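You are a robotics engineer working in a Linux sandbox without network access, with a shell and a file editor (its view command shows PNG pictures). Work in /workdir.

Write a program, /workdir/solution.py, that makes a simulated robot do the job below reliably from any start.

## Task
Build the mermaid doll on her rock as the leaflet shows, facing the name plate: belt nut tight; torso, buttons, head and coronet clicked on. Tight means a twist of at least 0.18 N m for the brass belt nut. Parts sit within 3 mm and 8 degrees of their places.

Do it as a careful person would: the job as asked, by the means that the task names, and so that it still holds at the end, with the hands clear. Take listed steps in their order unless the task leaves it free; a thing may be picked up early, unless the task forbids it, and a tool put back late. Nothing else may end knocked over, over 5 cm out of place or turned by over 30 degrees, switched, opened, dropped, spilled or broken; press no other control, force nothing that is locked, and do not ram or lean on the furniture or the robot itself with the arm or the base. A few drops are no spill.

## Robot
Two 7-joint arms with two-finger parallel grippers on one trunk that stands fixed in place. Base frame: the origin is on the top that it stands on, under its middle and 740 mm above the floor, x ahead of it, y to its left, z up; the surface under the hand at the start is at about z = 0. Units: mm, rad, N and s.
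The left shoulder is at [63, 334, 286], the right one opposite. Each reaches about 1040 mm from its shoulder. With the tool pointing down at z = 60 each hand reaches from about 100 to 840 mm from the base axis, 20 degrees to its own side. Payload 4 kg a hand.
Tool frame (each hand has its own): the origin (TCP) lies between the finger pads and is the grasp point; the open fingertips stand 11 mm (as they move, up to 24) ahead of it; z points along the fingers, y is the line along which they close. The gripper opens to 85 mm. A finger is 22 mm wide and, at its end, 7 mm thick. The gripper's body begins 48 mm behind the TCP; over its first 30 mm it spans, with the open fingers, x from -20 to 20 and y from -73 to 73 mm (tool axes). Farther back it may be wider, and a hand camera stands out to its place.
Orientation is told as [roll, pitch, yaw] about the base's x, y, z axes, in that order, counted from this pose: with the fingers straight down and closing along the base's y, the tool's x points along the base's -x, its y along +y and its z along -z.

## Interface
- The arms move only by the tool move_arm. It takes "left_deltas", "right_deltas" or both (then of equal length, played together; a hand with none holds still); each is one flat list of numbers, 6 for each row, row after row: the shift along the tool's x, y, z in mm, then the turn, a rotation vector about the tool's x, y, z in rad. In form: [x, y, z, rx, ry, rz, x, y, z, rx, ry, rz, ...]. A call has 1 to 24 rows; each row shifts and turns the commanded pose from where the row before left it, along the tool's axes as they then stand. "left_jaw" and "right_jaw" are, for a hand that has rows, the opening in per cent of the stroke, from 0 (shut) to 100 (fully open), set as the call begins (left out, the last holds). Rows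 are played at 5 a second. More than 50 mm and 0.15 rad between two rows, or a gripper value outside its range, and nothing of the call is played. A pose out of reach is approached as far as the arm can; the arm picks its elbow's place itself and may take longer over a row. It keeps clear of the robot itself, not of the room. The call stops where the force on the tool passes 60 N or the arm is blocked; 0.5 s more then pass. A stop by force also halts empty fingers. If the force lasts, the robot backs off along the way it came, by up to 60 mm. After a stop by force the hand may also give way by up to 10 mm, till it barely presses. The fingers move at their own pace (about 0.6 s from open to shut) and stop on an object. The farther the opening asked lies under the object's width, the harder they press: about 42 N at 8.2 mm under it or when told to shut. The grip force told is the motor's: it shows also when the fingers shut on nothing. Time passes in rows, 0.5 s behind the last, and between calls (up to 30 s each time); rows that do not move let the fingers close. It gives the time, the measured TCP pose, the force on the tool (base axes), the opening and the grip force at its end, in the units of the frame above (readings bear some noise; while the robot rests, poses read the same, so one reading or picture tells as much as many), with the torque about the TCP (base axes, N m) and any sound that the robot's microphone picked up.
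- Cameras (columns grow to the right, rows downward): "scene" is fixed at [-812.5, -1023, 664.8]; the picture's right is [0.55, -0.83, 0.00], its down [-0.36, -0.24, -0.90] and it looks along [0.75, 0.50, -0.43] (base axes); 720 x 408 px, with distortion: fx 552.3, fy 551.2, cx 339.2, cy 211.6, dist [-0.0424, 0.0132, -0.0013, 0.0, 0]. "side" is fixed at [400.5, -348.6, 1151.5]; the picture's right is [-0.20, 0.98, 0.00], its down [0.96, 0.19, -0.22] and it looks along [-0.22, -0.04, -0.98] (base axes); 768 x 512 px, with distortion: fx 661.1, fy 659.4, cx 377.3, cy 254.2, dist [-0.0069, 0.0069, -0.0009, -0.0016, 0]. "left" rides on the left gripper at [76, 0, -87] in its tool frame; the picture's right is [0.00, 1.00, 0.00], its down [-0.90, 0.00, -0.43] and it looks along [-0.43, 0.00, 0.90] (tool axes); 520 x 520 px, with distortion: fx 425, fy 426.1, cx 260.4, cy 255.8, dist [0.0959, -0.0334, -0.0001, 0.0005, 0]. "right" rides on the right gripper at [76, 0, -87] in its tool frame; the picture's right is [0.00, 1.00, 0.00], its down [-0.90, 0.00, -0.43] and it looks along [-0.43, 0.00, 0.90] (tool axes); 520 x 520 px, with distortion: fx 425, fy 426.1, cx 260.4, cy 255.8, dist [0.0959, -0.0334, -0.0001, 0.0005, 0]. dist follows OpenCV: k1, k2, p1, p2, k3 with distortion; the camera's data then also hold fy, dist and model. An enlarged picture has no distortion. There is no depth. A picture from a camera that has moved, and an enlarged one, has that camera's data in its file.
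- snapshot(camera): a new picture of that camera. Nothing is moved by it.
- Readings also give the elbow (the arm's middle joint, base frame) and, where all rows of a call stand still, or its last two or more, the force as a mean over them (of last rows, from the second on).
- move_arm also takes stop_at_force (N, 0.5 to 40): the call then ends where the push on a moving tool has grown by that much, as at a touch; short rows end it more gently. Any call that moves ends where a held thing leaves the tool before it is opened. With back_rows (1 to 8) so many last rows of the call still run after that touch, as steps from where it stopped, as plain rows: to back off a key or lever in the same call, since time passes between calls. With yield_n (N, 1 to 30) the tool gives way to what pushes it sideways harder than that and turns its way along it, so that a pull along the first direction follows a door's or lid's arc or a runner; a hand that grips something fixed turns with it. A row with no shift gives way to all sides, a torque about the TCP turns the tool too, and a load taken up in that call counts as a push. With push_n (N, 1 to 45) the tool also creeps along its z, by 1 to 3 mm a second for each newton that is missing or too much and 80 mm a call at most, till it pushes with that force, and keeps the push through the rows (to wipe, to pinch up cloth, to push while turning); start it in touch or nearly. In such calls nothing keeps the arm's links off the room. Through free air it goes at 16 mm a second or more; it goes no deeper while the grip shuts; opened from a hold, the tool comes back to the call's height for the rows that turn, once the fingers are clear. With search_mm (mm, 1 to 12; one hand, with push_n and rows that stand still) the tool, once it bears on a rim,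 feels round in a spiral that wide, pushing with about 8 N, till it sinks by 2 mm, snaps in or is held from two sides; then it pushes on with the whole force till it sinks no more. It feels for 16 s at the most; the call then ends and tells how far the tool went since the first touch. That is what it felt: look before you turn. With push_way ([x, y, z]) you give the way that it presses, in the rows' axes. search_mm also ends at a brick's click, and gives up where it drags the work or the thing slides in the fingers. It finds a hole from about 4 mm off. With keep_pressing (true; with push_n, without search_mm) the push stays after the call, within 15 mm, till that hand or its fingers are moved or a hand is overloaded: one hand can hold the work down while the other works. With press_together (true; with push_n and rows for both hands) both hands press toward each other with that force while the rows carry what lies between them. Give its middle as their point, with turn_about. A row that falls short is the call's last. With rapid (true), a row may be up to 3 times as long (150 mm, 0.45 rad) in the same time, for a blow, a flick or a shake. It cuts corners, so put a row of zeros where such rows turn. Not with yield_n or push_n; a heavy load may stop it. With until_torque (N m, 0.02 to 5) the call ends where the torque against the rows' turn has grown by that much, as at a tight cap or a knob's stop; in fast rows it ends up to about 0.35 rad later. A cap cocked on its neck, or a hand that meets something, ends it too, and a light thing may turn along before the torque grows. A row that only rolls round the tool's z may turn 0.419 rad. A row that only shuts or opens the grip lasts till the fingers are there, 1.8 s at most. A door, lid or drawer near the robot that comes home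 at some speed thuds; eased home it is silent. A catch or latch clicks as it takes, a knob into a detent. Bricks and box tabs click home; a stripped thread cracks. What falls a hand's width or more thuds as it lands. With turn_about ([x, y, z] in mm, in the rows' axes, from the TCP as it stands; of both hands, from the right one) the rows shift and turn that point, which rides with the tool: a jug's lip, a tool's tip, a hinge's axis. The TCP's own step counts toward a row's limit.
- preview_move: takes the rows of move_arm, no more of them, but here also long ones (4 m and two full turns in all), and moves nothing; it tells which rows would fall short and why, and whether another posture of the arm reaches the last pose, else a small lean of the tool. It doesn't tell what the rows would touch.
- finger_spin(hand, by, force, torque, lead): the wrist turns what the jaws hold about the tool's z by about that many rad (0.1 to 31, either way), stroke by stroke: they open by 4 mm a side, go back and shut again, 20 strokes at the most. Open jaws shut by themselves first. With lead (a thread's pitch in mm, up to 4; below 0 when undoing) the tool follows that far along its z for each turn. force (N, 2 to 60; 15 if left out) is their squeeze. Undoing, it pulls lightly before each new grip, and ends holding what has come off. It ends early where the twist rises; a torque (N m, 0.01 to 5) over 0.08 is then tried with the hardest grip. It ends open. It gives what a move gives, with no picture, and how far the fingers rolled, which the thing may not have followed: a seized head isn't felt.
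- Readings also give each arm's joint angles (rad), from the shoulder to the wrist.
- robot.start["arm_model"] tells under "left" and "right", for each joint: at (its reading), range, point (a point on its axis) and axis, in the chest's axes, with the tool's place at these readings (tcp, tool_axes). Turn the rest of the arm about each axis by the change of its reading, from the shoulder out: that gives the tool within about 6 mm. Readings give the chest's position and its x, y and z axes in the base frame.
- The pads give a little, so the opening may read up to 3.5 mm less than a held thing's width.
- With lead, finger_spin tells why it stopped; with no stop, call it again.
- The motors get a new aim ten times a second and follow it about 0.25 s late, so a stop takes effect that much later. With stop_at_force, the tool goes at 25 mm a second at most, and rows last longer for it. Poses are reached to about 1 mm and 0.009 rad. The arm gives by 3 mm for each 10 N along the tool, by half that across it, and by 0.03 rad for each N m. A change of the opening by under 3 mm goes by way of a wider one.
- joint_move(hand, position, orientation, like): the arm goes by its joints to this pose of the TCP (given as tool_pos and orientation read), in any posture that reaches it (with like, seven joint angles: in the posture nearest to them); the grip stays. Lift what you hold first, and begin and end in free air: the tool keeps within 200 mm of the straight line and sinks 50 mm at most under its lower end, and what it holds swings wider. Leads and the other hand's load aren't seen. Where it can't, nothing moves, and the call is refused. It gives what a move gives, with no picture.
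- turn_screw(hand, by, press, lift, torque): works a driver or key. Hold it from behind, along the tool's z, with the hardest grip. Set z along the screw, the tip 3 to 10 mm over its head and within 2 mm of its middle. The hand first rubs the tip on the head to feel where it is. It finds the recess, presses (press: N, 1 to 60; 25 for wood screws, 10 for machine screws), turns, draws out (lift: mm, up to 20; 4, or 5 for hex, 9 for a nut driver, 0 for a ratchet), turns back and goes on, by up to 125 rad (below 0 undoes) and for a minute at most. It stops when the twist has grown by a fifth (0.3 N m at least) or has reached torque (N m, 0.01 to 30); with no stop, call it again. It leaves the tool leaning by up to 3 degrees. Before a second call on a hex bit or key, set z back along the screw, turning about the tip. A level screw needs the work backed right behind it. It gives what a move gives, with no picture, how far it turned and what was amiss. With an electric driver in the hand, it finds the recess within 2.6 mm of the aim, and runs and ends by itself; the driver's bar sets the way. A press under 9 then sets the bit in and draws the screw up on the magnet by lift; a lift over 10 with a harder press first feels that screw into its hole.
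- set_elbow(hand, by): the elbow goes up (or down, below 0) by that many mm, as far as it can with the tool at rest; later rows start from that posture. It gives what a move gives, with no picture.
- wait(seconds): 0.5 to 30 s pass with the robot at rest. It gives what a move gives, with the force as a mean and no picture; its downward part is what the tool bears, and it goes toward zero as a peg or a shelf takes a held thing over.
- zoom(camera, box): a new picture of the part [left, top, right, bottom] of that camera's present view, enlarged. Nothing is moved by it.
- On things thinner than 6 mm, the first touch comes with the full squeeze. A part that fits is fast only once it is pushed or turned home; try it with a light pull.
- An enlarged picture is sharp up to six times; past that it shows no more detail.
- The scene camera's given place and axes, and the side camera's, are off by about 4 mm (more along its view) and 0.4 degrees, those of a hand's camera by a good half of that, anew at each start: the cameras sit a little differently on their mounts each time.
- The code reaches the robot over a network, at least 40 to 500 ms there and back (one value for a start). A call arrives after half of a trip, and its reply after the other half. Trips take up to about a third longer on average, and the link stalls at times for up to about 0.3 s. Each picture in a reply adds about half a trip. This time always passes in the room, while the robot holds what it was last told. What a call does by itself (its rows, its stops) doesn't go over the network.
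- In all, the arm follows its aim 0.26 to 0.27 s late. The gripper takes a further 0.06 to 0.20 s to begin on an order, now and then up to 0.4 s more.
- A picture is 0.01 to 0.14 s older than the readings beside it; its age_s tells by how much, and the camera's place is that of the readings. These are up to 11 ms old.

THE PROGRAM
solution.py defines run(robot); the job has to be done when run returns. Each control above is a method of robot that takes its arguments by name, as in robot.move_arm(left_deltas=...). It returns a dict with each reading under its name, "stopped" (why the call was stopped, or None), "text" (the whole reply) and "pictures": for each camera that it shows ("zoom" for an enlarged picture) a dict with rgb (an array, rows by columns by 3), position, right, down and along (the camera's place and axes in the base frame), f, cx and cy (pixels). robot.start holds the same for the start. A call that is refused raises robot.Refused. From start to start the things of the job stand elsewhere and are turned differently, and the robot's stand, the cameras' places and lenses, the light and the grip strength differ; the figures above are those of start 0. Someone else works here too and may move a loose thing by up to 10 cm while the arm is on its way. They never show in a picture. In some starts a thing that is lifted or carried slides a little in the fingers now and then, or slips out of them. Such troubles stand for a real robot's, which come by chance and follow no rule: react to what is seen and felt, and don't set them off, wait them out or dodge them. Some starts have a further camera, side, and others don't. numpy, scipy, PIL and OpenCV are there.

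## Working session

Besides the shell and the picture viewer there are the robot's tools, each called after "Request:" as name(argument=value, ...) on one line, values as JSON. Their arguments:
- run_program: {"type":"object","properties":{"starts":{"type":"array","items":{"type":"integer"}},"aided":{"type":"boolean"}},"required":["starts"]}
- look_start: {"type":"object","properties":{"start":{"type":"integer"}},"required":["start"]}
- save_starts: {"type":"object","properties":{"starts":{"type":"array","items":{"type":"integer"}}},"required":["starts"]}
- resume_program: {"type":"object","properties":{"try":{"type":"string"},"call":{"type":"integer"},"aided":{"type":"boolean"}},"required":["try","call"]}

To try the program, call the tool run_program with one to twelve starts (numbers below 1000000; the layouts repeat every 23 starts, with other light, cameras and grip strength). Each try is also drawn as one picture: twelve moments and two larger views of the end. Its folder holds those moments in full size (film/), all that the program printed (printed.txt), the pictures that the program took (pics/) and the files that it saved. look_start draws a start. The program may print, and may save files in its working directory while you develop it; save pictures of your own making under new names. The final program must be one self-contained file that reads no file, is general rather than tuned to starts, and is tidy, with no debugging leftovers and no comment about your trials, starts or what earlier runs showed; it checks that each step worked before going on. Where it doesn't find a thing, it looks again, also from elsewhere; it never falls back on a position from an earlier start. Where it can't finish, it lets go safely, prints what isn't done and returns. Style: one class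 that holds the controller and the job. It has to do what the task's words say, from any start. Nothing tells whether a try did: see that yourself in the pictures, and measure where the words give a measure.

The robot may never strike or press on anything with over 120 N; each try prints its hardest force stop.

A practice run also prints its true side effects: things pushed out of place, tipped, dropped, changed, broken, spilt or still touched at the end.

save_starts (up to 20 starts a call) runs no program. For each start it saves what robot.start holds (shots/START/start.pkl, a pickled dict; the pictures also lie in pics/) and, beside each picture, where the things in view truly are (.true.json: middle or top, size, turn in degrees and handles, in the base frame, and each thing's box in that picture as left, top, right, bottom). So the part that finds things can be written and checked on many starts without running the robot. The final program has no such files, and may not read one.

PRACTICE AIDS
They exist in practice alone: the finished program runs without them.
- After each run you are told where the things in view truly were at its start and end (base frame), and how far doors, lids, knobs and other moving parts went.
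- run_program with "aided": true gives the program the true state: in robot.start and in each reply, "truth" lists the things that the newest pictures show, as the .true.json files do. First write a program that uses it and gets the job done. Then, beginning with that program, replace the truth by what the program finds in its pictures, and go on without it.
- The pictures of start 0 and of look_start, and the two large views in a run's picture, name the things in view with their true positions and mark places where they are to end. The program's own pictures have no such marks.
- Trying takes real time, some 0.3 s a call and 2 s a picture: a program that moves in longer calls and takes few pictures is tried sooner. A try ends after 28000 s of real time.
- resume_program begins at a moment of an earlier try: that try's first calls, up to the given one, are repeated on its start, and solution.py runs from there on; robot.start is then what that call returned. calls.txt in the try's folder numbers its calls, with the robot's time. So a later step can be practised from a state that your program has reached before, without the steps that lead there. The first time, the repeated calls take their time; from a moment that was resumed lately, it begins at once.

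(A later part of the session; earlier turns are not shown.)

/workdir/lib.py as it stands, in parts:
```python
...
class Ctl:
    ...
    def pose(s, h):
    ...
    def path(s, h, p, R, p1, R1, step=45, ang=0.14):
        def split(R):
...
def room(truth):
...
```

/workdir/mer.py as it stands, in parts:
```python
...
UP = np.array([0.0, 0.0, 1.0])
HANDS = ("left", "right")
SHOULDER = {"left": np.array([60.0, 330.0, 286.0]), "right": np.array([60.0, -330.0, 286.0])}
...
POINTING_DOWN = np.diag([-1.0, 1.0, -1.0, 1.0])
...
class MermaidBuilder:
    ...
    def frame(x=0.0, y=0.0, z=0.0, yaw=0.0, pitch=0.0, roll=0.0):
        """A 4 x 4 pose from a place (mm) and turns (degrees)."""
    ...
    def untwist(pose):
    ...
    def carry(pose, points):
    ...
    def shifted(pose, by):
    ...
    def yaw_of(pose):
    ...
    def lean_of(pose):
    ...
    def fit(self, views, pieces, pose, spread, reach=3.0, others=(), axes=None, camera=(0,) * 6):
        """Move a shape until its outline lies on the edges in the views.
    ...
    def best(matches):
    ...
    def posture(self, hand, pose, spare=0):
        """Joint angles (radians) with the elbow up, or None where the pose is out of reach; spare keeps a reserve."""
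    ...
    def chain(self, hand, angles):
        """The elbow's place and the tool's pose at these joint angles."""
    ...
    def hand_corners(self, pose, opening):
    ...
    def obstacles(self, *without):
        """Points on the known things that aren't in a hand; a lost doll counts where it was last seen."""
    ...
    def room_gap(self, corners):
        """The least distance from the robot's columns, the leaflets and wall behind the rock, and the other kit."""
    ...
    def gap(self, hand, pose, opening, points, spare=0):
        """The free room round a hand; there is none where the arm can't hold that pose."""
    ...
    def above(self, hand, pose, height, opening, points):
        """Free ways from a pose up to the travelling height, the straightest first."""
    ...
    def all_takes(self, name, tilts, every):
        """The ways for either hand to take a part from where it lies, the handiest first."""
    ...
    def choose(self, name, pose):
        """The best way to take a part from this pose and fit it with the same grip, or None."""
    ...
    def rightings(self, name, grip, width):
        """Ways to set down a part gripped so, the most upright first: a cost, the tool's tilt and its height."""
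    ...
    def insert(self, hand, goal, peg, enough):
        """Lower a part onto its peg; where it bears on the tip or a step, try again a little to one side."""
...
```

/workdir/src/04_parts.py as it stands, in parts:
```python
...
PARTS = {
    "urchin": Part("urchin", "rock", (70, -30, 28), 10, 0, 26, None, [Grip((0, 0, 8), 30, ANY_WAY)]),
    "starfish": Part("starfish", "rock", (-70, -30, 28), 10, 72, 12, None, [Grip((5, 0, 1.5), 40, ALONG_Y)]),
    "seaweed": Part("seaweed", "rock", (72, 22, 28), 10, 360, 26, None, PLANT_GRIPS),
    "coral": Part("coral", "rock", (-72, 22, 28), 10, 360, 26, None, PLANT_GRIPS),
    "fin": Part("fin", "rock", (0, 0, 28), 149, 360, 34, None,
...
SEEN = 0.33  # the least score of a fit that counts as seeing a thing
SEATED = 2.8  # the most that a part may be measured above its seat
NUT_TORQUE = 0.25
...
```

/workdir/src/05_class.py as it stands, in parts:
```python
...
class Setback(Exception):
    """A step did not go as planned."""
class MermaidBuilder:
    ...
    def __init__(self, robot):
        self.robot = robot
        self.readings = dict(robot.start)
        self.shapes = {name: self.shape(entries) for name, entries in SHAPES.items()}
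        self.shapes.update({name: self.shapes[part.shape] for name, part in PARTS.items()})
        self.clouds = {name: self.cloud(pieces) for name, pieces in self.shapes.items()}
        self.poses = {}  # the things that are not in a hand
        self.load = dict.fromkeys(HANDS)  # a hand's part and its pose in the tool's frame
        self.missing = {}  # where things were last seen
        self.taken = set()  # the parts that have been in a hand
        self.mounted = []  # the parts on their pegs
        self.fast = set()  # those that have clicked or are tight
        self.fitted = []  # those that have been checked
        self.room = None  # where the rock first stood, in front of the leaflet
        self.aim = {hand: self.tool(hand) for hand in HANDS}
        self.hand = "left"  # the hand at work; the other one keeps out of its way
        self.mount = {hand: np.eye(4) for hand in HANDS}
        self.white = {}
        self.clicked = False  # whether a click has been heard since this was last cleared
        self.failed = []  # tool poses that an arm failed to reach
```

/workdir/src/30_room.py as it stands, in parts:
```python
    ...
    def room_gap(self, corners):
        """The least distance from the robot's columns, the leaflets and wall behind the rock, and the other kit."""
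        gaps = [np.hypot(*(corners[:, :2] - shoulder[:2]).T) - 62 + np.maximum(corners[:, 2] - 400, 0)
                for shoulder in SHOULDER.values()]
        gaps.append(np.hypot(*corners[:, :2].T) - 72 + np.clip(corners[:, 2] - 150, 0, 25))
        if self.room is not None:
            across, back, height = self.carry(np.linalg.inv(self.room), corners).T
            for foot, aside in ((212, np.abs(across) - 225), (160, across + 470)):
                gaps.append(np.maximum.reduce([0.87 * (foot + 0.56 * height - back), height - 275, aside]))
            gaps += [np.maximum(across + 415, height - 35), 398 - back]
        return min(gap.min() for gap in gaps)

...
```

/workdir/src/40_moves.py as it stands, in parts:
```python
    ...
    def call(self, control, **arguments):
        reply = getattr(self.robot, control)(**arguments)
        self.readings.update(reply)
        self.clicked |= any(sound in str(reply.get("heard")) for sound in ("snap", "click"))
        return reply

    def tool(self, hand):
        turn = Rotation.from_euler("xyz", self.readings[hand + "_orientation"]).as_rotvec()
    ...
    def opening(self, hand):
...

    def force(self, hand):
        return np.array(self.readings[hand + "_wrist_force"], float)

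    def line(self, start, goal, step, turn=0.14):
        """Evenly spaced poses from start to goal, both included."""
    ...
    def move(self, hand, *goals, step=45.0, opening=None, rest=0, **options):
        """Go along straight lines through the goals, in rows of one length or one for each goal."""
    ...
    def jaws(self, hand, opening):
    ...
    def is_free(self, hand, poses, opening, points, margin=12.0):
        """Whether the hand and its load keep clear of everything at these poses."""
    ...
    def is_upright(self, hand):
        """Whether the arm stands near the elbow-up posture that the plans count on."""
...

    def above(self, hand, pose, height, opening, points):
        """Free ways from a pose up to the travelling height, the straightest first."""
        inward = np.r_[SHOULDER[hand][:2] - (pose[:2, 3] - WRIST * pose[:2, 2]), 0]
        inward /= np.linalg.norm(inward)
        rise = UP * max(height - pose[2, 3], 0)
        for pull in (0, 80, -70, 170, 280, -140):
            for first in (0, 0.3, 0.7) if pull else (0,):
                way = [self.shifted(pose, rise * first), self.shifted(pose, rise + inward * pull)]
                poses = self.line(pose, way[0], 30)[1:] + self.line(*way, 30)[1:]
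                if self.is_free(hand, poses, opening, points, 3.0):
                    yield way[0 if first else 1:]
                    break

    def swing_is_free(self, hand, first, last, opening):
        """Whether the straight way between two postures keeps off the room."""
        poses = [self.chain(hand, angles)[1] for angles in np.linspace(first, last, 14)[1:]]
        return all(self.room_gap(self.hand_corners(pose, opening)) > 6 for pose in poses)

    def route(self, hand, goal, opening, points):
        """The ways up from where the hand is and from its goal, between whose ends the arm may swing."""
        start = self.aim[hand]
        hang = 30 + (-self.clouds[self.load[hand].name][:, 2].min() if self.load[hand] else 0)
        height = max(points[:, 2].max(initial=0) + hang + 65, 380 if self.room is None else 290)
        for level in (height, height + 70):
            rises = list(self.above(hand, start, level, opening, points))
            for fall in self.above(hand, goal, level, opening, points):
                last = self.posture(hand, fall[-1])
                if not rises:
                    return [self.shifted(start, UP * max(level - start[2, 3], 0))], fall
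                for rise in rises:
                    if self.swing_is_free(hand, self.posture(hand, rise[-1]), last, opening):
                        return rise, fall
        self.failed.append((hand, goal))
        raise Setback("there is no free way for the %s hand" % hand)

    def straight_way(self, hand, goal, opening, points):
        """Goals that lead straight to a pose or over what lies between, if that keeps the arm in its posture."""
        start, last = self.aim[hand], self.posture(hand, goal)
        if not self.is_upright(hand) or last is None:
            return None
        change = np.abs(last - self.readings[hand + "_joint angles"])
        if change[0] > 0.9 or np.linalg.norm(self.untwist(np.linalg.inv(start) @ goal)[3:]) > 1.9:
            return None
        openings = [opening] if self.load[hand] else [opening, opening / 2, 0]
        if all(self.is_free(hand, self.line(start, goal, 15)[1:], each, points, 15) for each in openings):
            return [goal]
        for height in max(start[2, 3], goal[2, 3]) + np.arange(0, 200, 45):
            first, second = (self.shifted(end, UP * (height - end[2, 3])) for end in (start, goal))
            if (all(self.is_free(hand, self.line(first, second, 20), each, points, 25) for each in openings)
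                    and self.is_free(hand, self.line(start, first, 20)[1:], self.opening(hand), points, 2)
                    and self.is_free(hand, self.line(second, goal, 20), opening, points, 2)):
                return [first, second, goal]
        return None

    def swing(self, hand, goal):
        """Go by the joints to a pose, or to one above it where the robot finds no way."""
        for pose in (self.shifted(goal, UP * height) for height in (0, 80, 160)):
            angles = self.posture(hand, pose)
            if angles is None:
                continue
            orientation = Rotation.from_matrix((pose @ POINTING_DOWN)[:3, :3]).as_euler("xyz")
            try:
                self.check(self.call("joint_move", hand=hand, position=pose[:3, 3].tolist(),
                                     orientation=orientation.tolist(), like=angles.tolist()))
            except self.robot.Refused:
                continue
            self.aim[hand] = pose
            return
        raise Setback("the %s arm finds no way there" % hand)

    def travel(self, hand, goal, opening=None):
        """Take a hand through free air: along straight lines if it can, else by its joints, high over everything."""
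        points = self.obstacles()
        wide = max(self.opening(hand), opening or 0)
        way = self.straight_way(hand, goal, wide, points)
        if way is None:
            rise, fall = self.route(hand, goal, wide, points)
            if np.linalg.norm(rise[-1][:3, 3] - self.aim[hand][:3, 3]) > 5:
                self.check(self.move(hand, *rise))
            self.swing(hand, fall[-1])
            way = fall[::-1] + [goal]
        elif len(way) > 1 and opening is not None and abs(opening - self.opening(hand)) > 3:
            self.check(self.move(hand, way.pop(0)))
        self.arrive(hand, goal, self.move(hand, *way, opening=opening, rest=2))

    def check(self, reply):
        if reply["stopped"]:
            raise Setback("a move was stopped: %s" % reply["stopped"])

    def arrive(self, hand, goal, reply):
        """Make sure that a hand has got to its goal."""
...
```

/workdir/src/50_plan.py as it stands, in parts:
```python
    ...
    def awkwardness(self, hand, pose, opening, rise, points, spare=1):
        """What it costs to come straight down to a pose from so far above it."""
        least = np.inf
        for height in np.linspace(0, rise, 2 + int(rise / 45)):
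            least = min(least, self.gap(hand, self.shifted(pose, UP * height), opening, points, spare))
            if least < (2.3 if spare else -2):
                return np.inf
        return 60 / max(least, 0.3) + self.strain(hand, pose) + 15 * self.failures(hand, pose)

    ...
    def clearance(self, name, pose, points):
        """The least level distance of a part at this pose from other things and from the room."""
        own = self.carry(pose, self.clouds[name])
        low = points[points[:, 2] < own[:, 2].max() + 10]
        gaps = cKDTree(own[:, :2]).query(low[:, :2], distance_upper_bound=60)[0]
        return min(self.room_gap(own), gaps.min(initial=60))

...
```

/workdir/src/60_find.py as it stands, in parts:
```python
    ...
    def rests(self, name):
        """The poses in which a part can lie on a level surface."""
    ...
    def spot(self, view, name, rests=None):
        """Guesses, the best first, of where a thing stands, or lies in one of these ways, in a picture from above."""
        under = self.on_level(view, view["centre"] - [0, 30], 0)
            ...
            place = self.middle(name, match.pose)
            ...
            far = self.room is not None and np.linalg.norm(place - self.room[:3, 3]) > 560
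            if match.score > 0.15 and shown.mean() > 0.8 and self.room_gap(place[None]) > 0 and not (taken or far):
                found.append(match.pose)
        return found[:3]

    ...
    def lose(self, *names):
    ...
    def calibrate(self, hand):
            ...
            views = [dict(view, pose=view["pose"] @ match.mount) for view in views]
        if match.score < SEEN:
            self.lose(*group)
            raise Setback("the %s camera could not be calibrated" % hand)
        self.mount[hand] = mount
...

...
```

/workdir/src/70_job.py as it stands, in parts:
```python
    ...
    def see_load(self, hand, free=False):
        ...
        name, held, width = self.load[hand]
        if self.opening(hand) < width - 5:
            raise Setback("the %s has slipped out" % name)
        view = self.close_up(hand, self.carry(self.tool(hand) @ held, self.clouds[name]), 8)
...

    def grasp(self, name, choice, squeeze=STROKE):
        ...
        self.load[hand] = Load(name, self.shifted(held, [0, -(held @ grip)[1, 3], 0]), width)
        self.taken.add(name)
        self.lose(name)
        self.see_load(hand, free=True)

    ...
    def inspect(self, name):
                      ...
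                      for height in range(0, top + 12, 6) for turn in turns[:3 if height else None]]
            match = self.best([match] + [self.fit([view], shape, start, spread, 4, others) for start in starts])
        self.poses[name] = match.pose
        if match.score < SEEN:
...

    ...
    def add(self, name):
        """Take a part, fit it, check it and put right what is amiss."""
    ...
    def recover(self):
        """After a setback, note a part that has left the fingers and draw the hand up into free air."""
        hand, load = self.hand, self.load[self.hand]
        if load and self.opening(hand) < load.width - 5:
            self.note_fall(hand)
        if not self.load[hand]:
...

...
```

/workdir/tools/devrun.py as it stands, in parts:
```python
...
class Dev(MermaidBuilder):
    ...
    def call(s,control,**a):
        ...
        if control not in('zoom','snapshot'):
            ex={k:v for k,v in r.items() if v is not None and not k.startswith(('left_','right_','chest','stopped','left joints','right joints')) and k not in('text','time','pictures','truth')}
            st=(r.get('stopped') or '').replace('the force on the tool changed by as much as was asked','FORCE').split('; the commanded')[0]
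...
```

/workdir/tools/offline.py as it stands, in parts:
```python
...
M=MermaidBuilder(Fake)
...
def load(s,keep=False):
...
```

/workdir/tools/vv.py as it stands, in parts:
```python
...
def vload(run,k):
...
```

```bash
cd /workdir && sed -i "s/and k not in('text','time','pictures','truth')/and k not in('text','time','pictures','truth','stops so far')/" tools/devrun.py && sed -i 's/grep -v -E "examine/grep -v -E "stops so far|examine/' ld
cat >> tools/vv.py <<'EOF'
def settle(**aims):
    """Readings that fit the aims."""
    M.aim.update(aims)
    for h in HANDS:
        T=M.aim[h]; M.readings[h+'_tool_pos']=T[:3,3]; M.readings[h+'_orientation']=Rotation.from_matrix((T@POINTING_DOWN)[:3,:3]).as_euler('xyz')
        q=M.posture(h,T); M.readings[h+'_joint angles']=np.zeros(7) if q is None else q; M.readings.setdefault(h+'_opening',85.)
def tilt_of(T): return np.degrees(np.arcsin(-T[2,0]))
EOF
cat > /tmp/t.py <<'EOF'
import sys; sys.path.insert(0,'/workdir/tools')
from vv import *
def why(hand,pose,opening):
    pts=M.obstacles(); out=[]
    for h in (0,30,60,100,150,200,250):
        P=M.shifted(pose,UP*h); q=M.posture(hand,P)
        out.append('%d:%s'%(h,'noIK' if q is None else 'room%.0f/%.0f'%(M.room_gap(M.hand_corners(P,opening)),M.gap(hand,P,opening,pts))))
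    return out
v=vload('026_start9',36); settle(); M.hand='right'
c=M.choose('purple tail section',M.poses['purple tail section']); T=M.shifted(M.poses['purple tail section']@c.grip,UP*70)
print(c.hand,T[:3,3],tilt_of(T),M.aim['right'][:3,3],why(c.hand,T,45),M.posture(c.hand,T),M.posture('right',M.aim['right']))
pts=M.obstacles(); R=list(M.above('right',M.aim['right'],290,45,pts)); F=list(M.above('right',T,290,45,pts)); print(len(R),len(F))
for f in F[:2]:
    print(f[-1][:3,3],[round(M.room_gap(M.hand_corners(M.chain('right',a)[1],45))) for a in np.linspace(M.posture('right',R[0][-1]),M.posture('right',f[-1]),14)])
# wig yaw against truth
for run,ks in (('026_start1',(110,112,114,116)),('026_start2',(124,126,128))):
    for k in ks:
        v=vload(run,k+1); print(run,k,[(t['centre'],t['yaw']) for t in v['truth'] if 'wig' in t['name']],M.yaw_of(M.poses['wig']) if 'wig' in M.poses else None)
EOF
python3 /tmp/t.py; grep -n "examine.*urchin" runs/026_start8/log.txt | cut -c1-120 | tail -14;  python3 tools/vv.py 4 400 026_start16 n 27 31 026_start6 89 97 026_start10 87 026_start8 o 122 129 169
```

```text
right [172.7 450.5 103. ] -25.999999999953918 [257.3 168.9 132. ] ['0:room23/23', '30:room23/23', '60:room23/23', '100:room23/23', '150:noIK', '200:noIK', '250:noIK'] [ 1.3  1.1  0.   0.7 -0.4  1.   0.9] [ 1.2  0.7  0.   1.4  0.   1.  -0.1]
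5 0
026_start1 110 [([281.0, 100.0, 243.0], -102.0)] -99.9418261130728
026_start1 112 [([281.0, 100.0, 243.0], -102.0)] -102.25897698786476
026_start1 114 [([281.0, 100.0, 243.0], -102.0)] -103.08071622508974
026_start1 116 [([281.0, 100.0, 243.0], -102.0)] None
026_start2 124 [([210.0, -465.0, 243.0], -104.0)] -94.68626573828716
026_start2 126 [([210.0, -465.0, 243.0], -104.0)] -95.80639695081274
026_start2 128 [([210.0, -465.0, 243.0], -104.0)] -96.77022697687751
197:[318 926s]  examine #101 l urchin 0.36 [ 471.5 -170.4   17.8] 155 d [ 3.   0.1 -0.1 -0.8  2.4 -1.5]
198:[320 929s]  examine #102 l urchin 0.24 [ 471.7 -170.5   17.8] 159 d [-0.1 -0.  -0.1 -0.2  0.1  0.1]
206:[329 949s]  examine #106 l urchin 0.51 [ 474.2 -168.2   15.1] -44 d [ 0.3 -0.8  0.1  0.8  1.1 -0.6]
207:[331 952s]  examine #107 l urchin 0.49 [ 474.  -168.9   15.6] -47 d [ 0.4 -0.7  0.5  2.   1.1 -0.1]
218:[360 1043s]  examine #114 l urchin 0.36 [   7.1 -152.4   14.1] -103 d [-0.2 -1.9 -0.5  3.2  4.3 -4.1]
219:[362 1046s]  examine #115 l urchin 0.38 [   5.7 -152.2   14.1] -102 d [ 0.1 -1.4  0.  -0.4 -0.7  0.7]
229:[386 1117s]  examine #121 r urchin 0.35 [  67.5 -159.5   -0. ] -1 d [ 0.1  0.4 -0.   0.   0.   0. ]
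230:[388 1120s]  examine #122 r urchin 0.32 [  67.8 -159.5    0. ] -1 d [ 0.3 -0.   0.  -0.   0.  -0. ]
237:[399 1140s]  examine #128 r urchin 0.36 [  67.2 -159.8    0. ] -0 d [-0.3  0.5  0.  -0.   0.   0. ]
238:[401 1144s]  examine #129 r urchin 0.32 [  67.8 -159.6    0. ] -0 d [ 0.6  0.2  0.  -0.   0.  -0. ]
245:[413 1165s]  examine #135 r urchin 0.38 [  67.2 -160.1   -0. ] -1 d [-0.5 -0.1 -0.   0.  -0.   0. ]
246:[415 1168s]  examine #136 r urchin 0.33 [  67.6 -159.7    0. ] -1 d [ 0.4  0.4  0.  -0.   0.  -0. ]
253:[426 1188s]  examine #141 r urchin 0.36 [  67.3 -159.9   -0. ] -0 d [-0.3  0.5 -0.   0.   0.   0. ]
254:[428 1192s]  examine #142 r urchin 0.34 [  67.6 -159.4    0. ] -0 d [ 0.4  0.5  0.  -0.   0.  -0. ]
```

View /tmp/g.png

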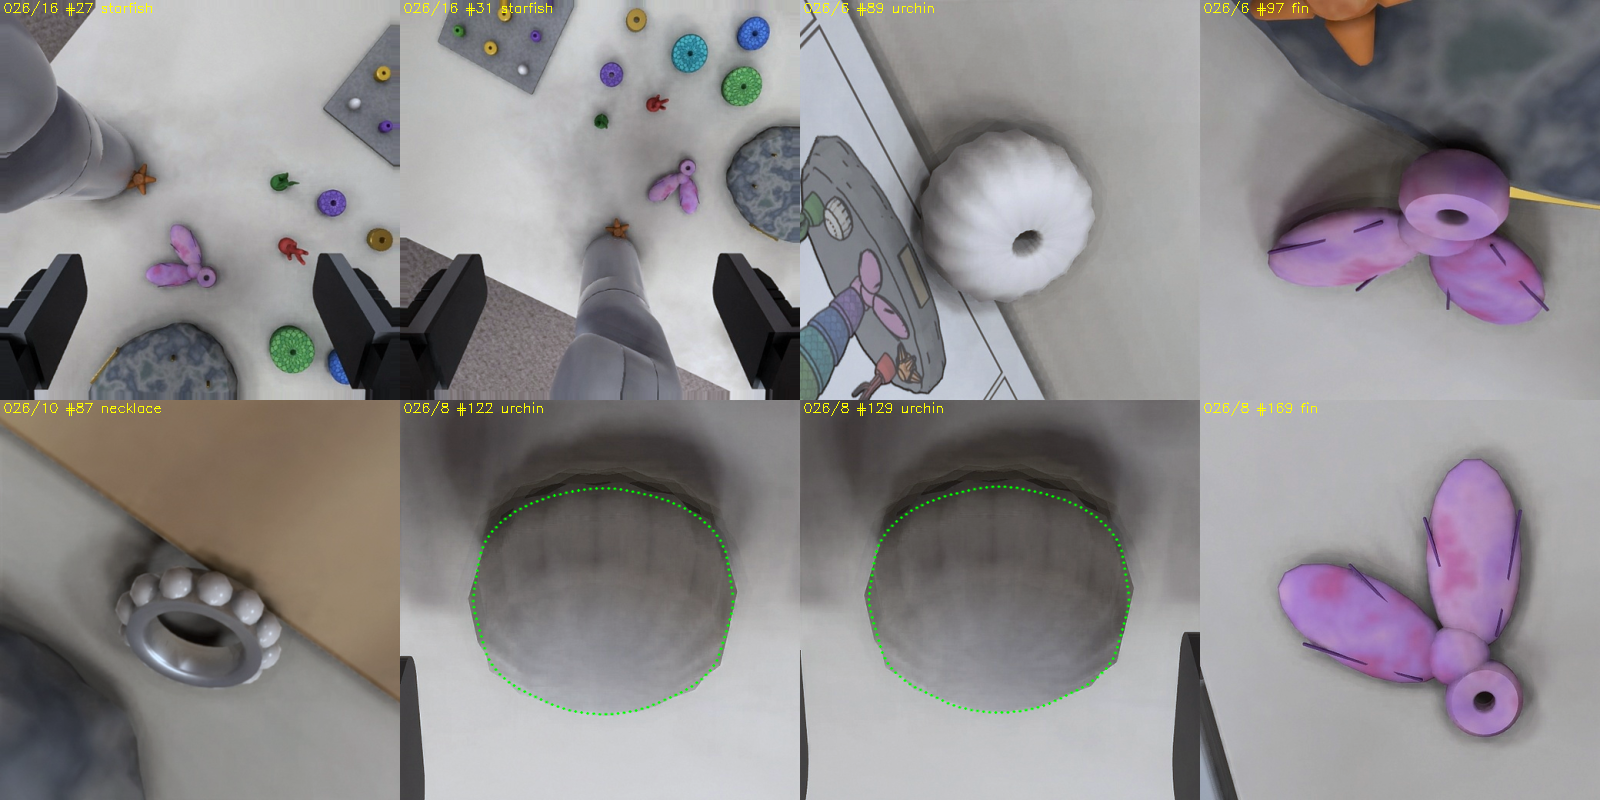

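```bash
cd /workdir && grep -H -E "not where it was|has moved" runs/02[2-5]_*/log.txt | cut -c6-110 | head -20; cat > /tmp/t.py <<'EOF'
import sys; sys.path.insert(0,'/workdir/tools')
from vv import *
v=vload('026_start10',53); print(M.poses.keys() - set(PARTS), M.mounted, M.aim['left'][:3,3])
st=sorted(glob.glob('runs/026_start10/state_right_button_*'),key=lambda f:int(f.split('_')[-1][:-4])); print(st)
S,n=pickle.load(open([f for f in st if f.endswith('_141.pkl')][0],'rb')); M.__dict__.update(S); M.failed=[]; M.hand='right'; settle()
name='right button'
found=[(c.cost+w[0],k,c) for k,c in enumerate(M.all_takes(name,STEEP,True)) for w in M.rightings(name,c.grip,c.width)[:1]]
c=min(found)[2]; T=M.shifted(M.poses[name]@c.grip,UP*70); print(c.hand,T[:3,3],tilt_of(T))
pts=M.obstacles()
print([round(M.gap(c.hand,M.shifted(T,UP*h),28,pts)) for h in range(-70,210,10)])
print([round(M.gap(c.hand,M.shifted(T,UP*h),85,pts)) for h in range(-70,210,10)])
print([[w[:3,3] for w in way] for way in M.above(c.hand,T,334,85,pts)][:2])
EOF
python3 /tmp/t.py; sed -n '13[6-9]p;140p' runs/026_start10/calls.txt | cut -c1-200
```

```text
022_start22/log.txt:[100 256s] Setback: the starfish has moved.
022_start22/log.txt:[223 543s] Setback: the purple tail section is not where it was.
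025_start1/log.txt:[230 567s] Setback: the blue tail section is not where it was
025_start7/log.txt:[197 440s] Setback: the fin is not where it was
025_start9/log.txt:[86 225s] Setback: the starfish has moved
{'tray', 'rock'} ['torso'] [288.   57.1 123.6]
['runs/026_start10/state_right_button_112.pkl', 'runs/026_start10/state_right_button_126.pkl', 'runs/026_start10/state_right_button_141.pkl', 'runs/026_start10/state_right_button_142.pkl', 'runs/026_start10/state_right_button_148.pkl', 'runs/026_start10/state_right_button_157.pkl', 'runs/026_start10/state_right_button_158.pkl']
left [288.4  58.7 124.6] 47.00000000000001
[6, 8, 11, 11, 11, 11, 11, 11, 11, 11, 10, 3, 0, -1, -3, -3, -3, -3, -3, 11, 13, 30, 30, 30, 30, 30, 30, 30]
[30, 30, 30, 30, 29, 28, 29, 30, 30, 26, 22, 20, 19, 16, 13, 16, 18, 23, 29, 30, 30, 30, 30, 30, 30, 30, 30, 30]
[[array([288.4,  58.7, 334. ])], [array([261.8, 134.1, 334. ])]]sed: -e expression #1, char 3: unknown command: '['
```

```bash
cd /workdir && cat > tools/ed.py <<'EOF'
def rep(p,a,b):
    p='/workdir/'+p; s=open(p).read(); assert s.count(a)==1,(p,s.count(a),a); open(p,'w').write(s.replace(a,b))
def between(p,a,b,new):
    p='/workdir/'+p; s=open(p).read(); i=s.index(a); j=s.index(b,i+1) if b else len(s); open(p,'w').write(s[:i]+new+s[j:])
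EOF
python3 - <<'EOF'
import sys; sys.path.insert(0,'tools')
from ed import *
between('src/40_moves.py','    def above(','    def swing_is_free(','''    def above(self, hand, pose, height, opening, points):
        """Free ways from a pose up to the travelling height, where the tool leans little; the straightest first."""
        rise, lean = UP * max(height - pose[2, 3], 0), self.lean_of(pose @ POINTING_DOWN)
        axis = np.cross(pose[:3, 2], -UP) / max(np.sin(np.radians(lean)), 1e-6)
        asides = [length * self.frame(yaw=heading)[:3, 0]
                  for length in (0, 70, 150, 260) for heading in range(0, 360 if length else 1, 45)]
        for aside, left in itertools.product(asides, (min(lean, 35), 0)[:1 + (lean > 10)]):
            top = self.shifted(pose, rise + aside)
            top[:3, :3] = Rotation.from_rotvec(axis * np.radians(lean - left)).as_matrix() @ pose[:3, :3]
            if not self.is_free(hand, [top], opening, points, 8):
                continue
            for first in (0.5, 0.25, 0.8, 0.1) if aside.any() or left < lean else (0,):
                way = [self.shifted(pose, rise * first), top]
                if self.is_free(hand, self.line(pose, way[0], 12)[1:] + self.line(*way, 12, 0.06)[1:], opening, points, 2):
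                    yield way[0 if first else 1:]
                    break

''')
between('src/40_moves.py','    def swing_is_free(','    def swing(self','''    def swing_is_free(self, hand, first, last, opening):
        """Whether the straight way between the postures for two poses keeps off the room."""
        postures = np.linspace(self.posture(hand, first), self.posture(hand, last), 14)[1:]
        return all(self.room_gap(self.hand_corners(self.chain(hand, angles)[1], opening)) > 6 for angles in postures)

    def route(self, hand, goal, opening, points):
        """The ways up from where the hand is and from its goal, between whose ends the arm may swing."""
        start, load = self.aim[hand], self.load[hand]
        hang = max(self.carry(load.pose, self.clouds[load.name])[:, 2].max() + 10, 30) if load else 30
        height = max(points[:, 2].max(initial=0) + hang + 65, 380 if self.room is None else 290)
        for level in (height, height + 70):
            rises = list(itertools.islice(self.above(hand, start, level, self.opening(hand), points), 3))
            for fall in itertools.islice(self.above(hand, goal, level, opening, points), 6):
                if not rises:
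                    return [self.shifted(start, UP * max(level - start[2, 3], 0))], fall
                for rise in rises:
                    if self.swing_is_free(hand, rise[-1], fall[-1], opening):
                        return rise, fall
        self.failed.append((hand, goal))
        raise Setback("there is no free way for the %s hand" % hand)

    def straight_way(self, hand, goal, opening, points):
        """Goals that lead straight to a pose or over what lies between, if that keeps the arm in its posture."""
        start, last, wide = self.aim[hand], self.posture(hand, goal), max(opening, self.opening(hand))
        if not self.is_upright(hand) or last is None:
            return None
        change = np.abs(last - self.readings[hand + "_joint angles"])
        if change[0] > 0.9 or np.linalg.norm(self.untwist(np.linalg.inv(start) @ goal)[3:]) > 1.9:
            return None
        openings = [wide] if self.load[hand] else [wide, wide / 2, 0]
        if all(self.is_free(hand, self.line(start, goal, 15)[1:], each, points, 15) for each in openings):
            return [goal]
        for height in max(start[2, 3], goal[2, 3]) + np.arange(0, 200, 45):
            first, second = (self.shifted(end, UP * (height - end[2, 3])) for end in (start, goal))
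            if (all(self.is_free(hand, self.line(first, second, 20), each, points, 25) for each in openings)
                    and self.is_free(hand, self.line(start, first, 12)[1:], self.opening(hand), points, 2)
                    and self.is_free(hand, self.line(second, goal, 12), opening, points, 2)):
                return [first, second, goal]
        return None

''')
rep('src/40_moves.py','''        raise Setback("the %s arm finds no way there" % hand)
''','''        raise Setback("the %s arm finds no way there" % hand)
''')
between('src/40_moves.py','    def travel(','    def check(','''    def travel(self, hand, goal, opening=None):
        """Take a hand through free air: along straight lines if it can, else by its joints, high over everything."""
        points, last = self.obstacles(), self.opening(hand) if opening is None else opening
        way, changes = self.straight_way(hand, goal, last, points), abs(last - self.opening(hand)) > 3
        if way is None:
            rise, fall = self.route(hand, goal, last, points)
            if np.linalg.norm(rise[-1] - self.aim[hand]) > 0.1:
                self.check(self.move(hand, *rise))
            if changes:
                self.jaws(hand, opening)
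            if not self.swing(hand, fall[-1]):
                self.failed.append((hand, goal))
                raise Setback("the %s arm finds no way there" % hand)
            way = fall[::-1] + [goal]
        elif len(way) > 1 and changes:
            self.check(self.move(hand, way.pop(0)))
            self.jaws(hand, opening)
        self.arrive(hand, goal, self.move(hand, *way, opening=opening, rest=2))

''')
rep('src/40_moves.py','''            self.aim[hand] = pose
            return
        raise Setback("the %s arm finds no way there" % hand)
''','''            self.aim[hand] = pose
            return True
        return False
''')
rep('src/40_moves.py','''"""Go by the joints to a pose, or to one above it where the robot finds no way."""''','''"""Go by the joints to a pose, or else to one above it; returns whether the robot found a way."""''')
rep('src/40_moves.py','''        return reply

    def tool(''','''        self.slipped |= "left the tool" in (reply.get("stopped") or "")
        return reply

    def tool(''')
rep('src/40_moves.py','''    def force(self, hand):''','''    def has_slipped(self, hand):
        return bool(self.load[hand]) and (self.slipped or self.opening(hand) < self.load[hand].width - 5)

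    def force(self, hand):''')
rep('src/05_class.py','''        self.failed = []  # tool poses that an arm failed to reach
''','''        self.slipped = False  # whether a part has left the fingers since they last took one
        self.failed = []  # tool poses that an arm failed to reach
''')
rep('src/70_job.py','''        if self.opening(hand) < width - 5:
''','''        if self.has_slipped(hand):
''')
rep('src/70_job.py','''        hand, load = self.hand, self.load[self.hand]
        if load and self.opening(hand) < load.width - 5:
''','''        hand = self.hand
        if self.has_slipped(hand):
''')
rep('src/70_job.py','''        self.taken.add(name)
''','''        self.slipped = False
        self.taken.add(name)
''')
rep('src/70_job.py','''            if match.score < SEEN:
                self.lose(name, *''','''            if match.score < STILL_SEEN:
                self.lose(name, *''')
rep('src/70_job.py','''        if match.score < SEEN:
            self.lose(name)
''','''        if match.score < STILL_SEEN:
            self.lose(name)
''')
rep('src/70_job.py','''            match = self.best([match] + [self.fit([view], shape, start, spread, 4, others) for start in starts])
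''','''            other = self.best(self.fit([view], shape, start, spread, 4, others) for start in starts)
            match = other if other.score > match.score + 0.03 else match
''')
rep('src/04_parts.py','''SEATED =''','''STILL_SEEN = 0.21  # the same where a thing is known to have been a moment ago
SEATED =''')
rep('src/50_plan.py','''        least = np.inf
        for height in np.linspace(0, rise, 2 + int(rise / 45)):
''','''        least, slant = np.inf, np.hypot(*pose[:2, 2])
        for height in np.linspace(0, rise, 2 + int(rise * max(slant / 11, 1 / 45))):
''')
rep('src/30_room.py','''        gaps = [np.hypot(*(corners[:, :2] - shoulder[:2]).T) - 62 + np.maximum(corners[:, 2] - 400, 0)
                for shoulder in SHOULDER.values()]
''','''        radius = np.interp(corners[:, 2], [40, 130, 400, 1400], [50, 62, 62, -938])
        gaps = [np.hypot(*(corners[:, :2] - shoulder[:2]).T) - radius for shoulder in SHOULDER.values()]
''')
rep('src/60_find.py','''            if match.score > 0.15 and shown.mean() > 0.8 and self.room_gap(place[None]) > 0 and not (taken or far):''','''            if match.score > 0.15 and shown.mean() > 0.8 and self.room_gap(place[None]) > -20 and not (taken or far):''')
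rep('src/50_plan.py','''        low = points[points[:, 2] < own[:, 2].max() + 10]
''','''        low = points[(points[:, 2] > own[:, 2].min() + 3) & (points[:, 2] < own[:, 2].max() + 10)]
''')
EOF
python3 build.py; cat > /tmp/t.py <<'EOF'
import sys; sys.path.insert(0,'/workdir/tools')
from vv import *
for n in PARTS:
    if n.startswith('left'): continue
    t=time.time(); R=M.rests(n); print(n[:7],' '.join('%.0f/%.0f(%.0f)'%(M.lean_of(r),np.degrees(np.arctan2(r[2,1],r[2,0])),M.carry(r,M.clouds[n].mean(0))[2]) for r in R))
EOF
python3 /tmp/t.py; grep -n "wig\|coronet" runs/026_start2/log.txt | head -3; awk '/== wig/{s=1} /INSPECT/{if(s)exit} s' runs/026_start2/log.txt | cut -c1-130;  awk '/== wig/{s=1} /INSPECT/{if(s)exit} s' runs/026_start1/log.txt | cut -c1-130; cat tools/refit.py
```

```text
urchin 0/0(9) 180/-90(10) 106/-90(14)
starfis 0/0(5) 180/-108(9) 141/-72(10)
seaweed 0/0(26) 95/-99(8) 95/130(9) 96/21(9) 92/-126(9) 91/-68(10) 92/103(10) 90/157(10) 90/77(11) 89/-5(11) 87/-158(11) 87/-41(12)
coral 0/0(29) 94/123(9) 94/-0(10) 89/-150(10) 89/-92(10) 89/148(11) 88/-122(11) 89/95(11) 89/-30(11) 87/-176(11) 87/-62(12) 89/31(12) 87/68(13)
fin 0/0(5) 177/90(6) 88/-151(28) 88/-29(28) 90/90(38)
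purple  0/0(13) 180/-90(11) 72/-90(15) 125/-90(18)
blue ta 0/0(13) 180/-90(11) 71/-90(19)
teal ta 0/0(13) 180/-90(11) 71/-90(23)
green t 0/0(12) 180/-90(12) 77/-90(26)
frill 0/0(5) 180/-90(5) 85/-90(28)
nut 0/0(6) 180/-90(6) 90/-90(14) 117/-90(14)
torso 0/0(36) 87/-86(15) 98/90(15) 63/-0(28) 63/-180(28) 144/-0(37) 144/-180(37) 180/-180(44)
right a 96/11(8) 60/-152(8) 114/33(11) 71/-112(11) 84/-88(12) 88/-61(13) 125/61(14) 81/167(15) 122/95(18) 101/140(19)
right b 0/0(5) 180/-90(5) 89/-90(8)
necklac 0/0(3) 180/-90(4) 91/-76(14)
head 0/0(25) 85/-90(21) 119/-90(23) 180/-90(36)
wig 110/-94(15) 174/-94(21) 54/90(22) 83/130(30) 83/49(30)
coronet 0/0(9) 180/-90(7) 83/-86(10) 108/-68(11)
1:[0 0s] PLAN 2 ['torso', 'rarm', 'larm', 'rbutton', 'lbutton', 'necklace', 'head', 'wig', 'coronet']
202:[291 768s] == wig real 1303 cpu 224
203:[291 768s]  grasp wig right cost 7 tilt -0 w 56 lean 0
[291 768s] == wig real 1303 cpu 224
[291 768s]  grasp wig right cost 7 tilt -0 w 56 lean 0
[295 784s]  examine #115 r wig 0.76 [ 172.8 -781.5   75.4] -105 d [-1.  -0.1  0.4 -0.8 -1.5  2.2]
[297 788s]  examine #116 r wig 0.78 [ 173.7 -781.6   75.9] -104 d [-0.1  1.   0.5 -1.  -0.6  0.9]
[299 793s]  jaws -29: w 53.7 grip 41 dz 0.3 [-0.4  0.   0.6]
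[300 793s]  load #117 0.78/0.78 [ 0.8 -0.3  0.  -0.3 -0.3 -1.5] w 53.7 to seat 
[304 802s]  doll #118 0.49 [-0.1 -0.2 -0.  -0.  -0.   0. ]
[305 802s]  peg #119 [66.4  0. ] [ 0.1  0.1 -0.  -0.   0.   0. ]
[307 806s]  load #120 0.69/0.79 [ 0.1  0.  -1.1  0.1 -3.4 -0.8] w 53.7 to seat [ 2.3  1.9 82.2]
[309 811s]  load #121 0.77/0.77 [-0.   0.   0.   0.  -0.1  0. ] w 53.7 to seat [-1.1 -3.  20.2]
[310 814s]    ['lower'] move_arm stopped in row 7 (right hand): FORCE  F [ 0.5 -0.6 -0.2] w 53.7 z 280.4
[310 814s]  lower left 19.9 of 16 F [ 0.5 -0.6 -0.2]
[312 816s]  load #122 0.76/0.77 [ 0.   0.   0.   0.  -0.   0.1] w 53.7 to seat [-0.   0.7 22.7]
[313 822s]    ['lower'] move_arm stopped in row 19 (right hand): FORCE  F [0.4 0.2 2.1] w 53.7 z 265.4
[313 822s]  lower left 4.9 of 16 F [0.4 0.2 2.1]
[314 824s]  jaws 62: w 62.0 grip 0 dz -0.1 [-0.7  0.1  0.2]
[317 827s]  doll #123 0.50 [ 0.   0.1 -0.   0.  -0.   0. ]
[241 651s] == wig real 1062 cpu 179
[241 651s]  grasp wig left cost 8 tilt -0 w 56 lean 0
[245 666s]  examine #102 l wig 0.75 [ 220.9 -190.3   75.4] -109 d [ 0.3 -0.2  0.4 -1.  -2.   2.3]
[247 670s]  examine #103 l wig 0.78 [ 221.8 -190.4   75.6] -110 d [-0.2  0.9  0.3 -1.2 -0.  -1.2]
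[249 675s]  jaws -29: w 53.5 grip 38 dz 0.9 [-0.6  0.  -0.2]
[250 675s]  load #104 0.72/0.75 [-0.5 -0.2 -0.1 -0.1 -0.1 -1.3] w 53.5 to seat 
[254 684s]  doll #105 0.48 [-0.3  0.1  0.  -0.   0.  -0.1]
[255 684s]  peg #106 [75.8  0. ] [-0.1  0.4 -0.  -0.  -0.  -0. ]
[257 688s]  load #107 0.77/0.79 [ 0.2 -0.   0.   0.  -0.3 -0.1] w 53.5 to seat [ 0.4 -0.5 81.1]
[259 694s]  load #108 0.74/0.76 [ 0.2  0.   0.   0.  -0.4 -0. ] w 53.5 to seat [ 0.4 -0.2 19.8]
[260 700s]    ['lower'] move_arm stopped in row 18 (left hand): FORCE  F [-1.1  1.4  1.3] w 53.5 z 266.0
[260 700s]  lower left 3.7 of 16 F [-1.1  1.4  1.3]
[261 701s]  jaws 62: w 61.2 grip 0 dz 0.0 [-0.1  1.  -0.1]
[264 705s]  doll #109 0.46 [ 0.1  0.2 -0.  -0.   0.   0. ]
"""Refits a part's model to the close-ups of dev runs. Floats in the entries are free, ints are fixed."""
import sys; sys.path.insert(0,'/workdir/tools')
from vv import *
import re
def getp(e): return [x for a in e for x in getp(a)] if isinstance(e,(list,tuple)) else [e] if isinstance(e,float) else []
def setp(e,it): return type(e)(setp(a,it) for a in e) if isinstance(e,(list,tuple)) else float(next(it)) if isinstance(e,float) else e
def gather(name,runs='*',least=0.33):
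    """Views of a standing part: (view, pose, others, whether the yaw is the true one)."""
    out=[]; per=PARTS[name].period if name in PARTS else 360
    for f in sorted(glob.glob(f'/workdir/runs/{runs}_start*/log.txt')):
        run=f.split('/')[-2]
        if not os.path.isdir(f'/workdir/runs/{run}/v'): continue
        for l in open(f):
            m=re.search(r'examine #(\d+) \w %s ([\d.]+) \[(.*?)\] (\S+)'%name,l); i=re.search(r'INSPECT #(\d+) %s ([\d.]+) height (\S+) lean (\S+) turn (\S+)'%name,l)
            if m and float(m[2])>least: v=vload(run,int(m[1])); T=M.frame(*map(float,m[3].split()),float(m[4]))
            elif i and abs(float(i[3]))<4: v=vload(run,int(i[1])); T=M.turned(M.seat(name),float(i[5]))
            else: continue
            P=poses_from(M,v['truth'] or []); true=name in P and bool(per)
            if true: T=M.turned(T,M.wrap(M.yaw_of(P[name])-M.yaw_of(T),per))
            out.append((v,T,M.company(v,name),true))
    return out
def refit(data,ent,spans=(3,2,1.5,1,1,0.8,0.8),sig=2.0,free=(0.5,0.5,0.15,0.1,0.1,0.4)):
    p0=np.array(getp(ent)); n=len(p0); nv=len(data); x=np.zeros(n+6*nv); R=np.repeat([1,np.pi/180],3)
    sp=np.r_[np.broadcast_to(sig,n),np.concatenate([np.r_[free[:5],free[5] if d[3] else 3]*R for d in data])]
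    def pts(p): return [q for c,*e in setp(ent,iter(p0+p)) for q in M.solid(*e)]
    for span in spans:
        sh=M.shape(setp(ent,iter(p0+x[:n]))); P=pts(x[:n]); off=np.cumsum([0]+[len(p) for p in P]); P=np.vstack(P)
        dP=np.array([(np.vstack(pts(x[:n]+e*0.01))-P)/0.01 for e in np.eye(n)]); rows=[];O=[];Wt=[];K=[]
        for k,(v,T0,others,_) in enumerate(data):
            T=T0@M.twist(x[n+6*k:n+6*k+6]); L=M.outline(v,sh,T,others)
            if len(L['points'])<4: continue
            wh,w=M.edges(v,L,span); src=L['source']; a=off[src[:,0].astype(int)]+src[:,1].astype(int); b=off[src[:,0].astype(int)]+src[:,2].astype(int); t=src[:,3:]
            seen=M.carry(v['inverse']@T,L['points']); pull=np.c_[L['normals'],-(L['normals']*seen[:,:2]).sum(1)/seen[:,2]]*v['f']/seen[:,2:]/L['scale']
            pl=pull@v['inverse'][:3,:3]@T[:3,:3]; J=np.zeros((len(a),len(x)),np.float32)
            J[:,:n]=((dP[:,a]*(1-t)+dP[:,b]*t)*pl).sum(-1).T; J[:,n+6*k:n+6*k+6]=np.c_[pl,np.cross(L['points'],pl)]
            rows.append(J);O.append(wh/L['scale']);Wt.append(w);K.append(np.full(len(a),k))
        J,O,Wt,K=map(np.concatenate,(rows,O,Wt,K)); st=np.zeros(len(x)); J=J.astype(float)
        for s in np.maximum(np.array([.6,.5,.4,.3,.25])*span,0.2):
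            be=Wt*np.exp(-.5*((O-(J@st)[:,None])/s)**2); tot=be.sum(1); tr=tot/(tot+.25)/s**2/6; aim=(be*O).sum(1)/(tot+1e-9)
            st=np.linalg.solve((J.T*tr)@J+np.diag(sp**-2.*np.r_[np.full(n,3),np.ones(6*nv)]),J.T@(tr*aim)-x/sp**2)
        x+=st
    sc=(Wt*np.exp(-.5*((O-(J@st)[:,None])/.3)**2)).max(1)
    print('scores',np.array([sc[K==k].mean()*100 for k in set(K)]).round())
    return setp(ent,iter((p0+x[:n]).round(1))),[d[1]@M.twist(x[n+6*k:n+6*k+6]) for k,d in enumerate(data)]
def look(data,ent,poses,size=300,n=5,top=15):
    sh=M.shape(ent); ims=[]
    for (v,_,others,_),T in list(zip(data,poses))[::max(1,-(-len(data)//top))]:
        px=M.project(v,M.carry(T,np.vstack([p['points'] for p in sh]))); ims.append(overlay(v,[(sh,T)],size,others,crop=((px.min(0)+px.max(0))/2,np.ptp(px,axis=0).max()*0.6)))
    sheet(ims,n)
```

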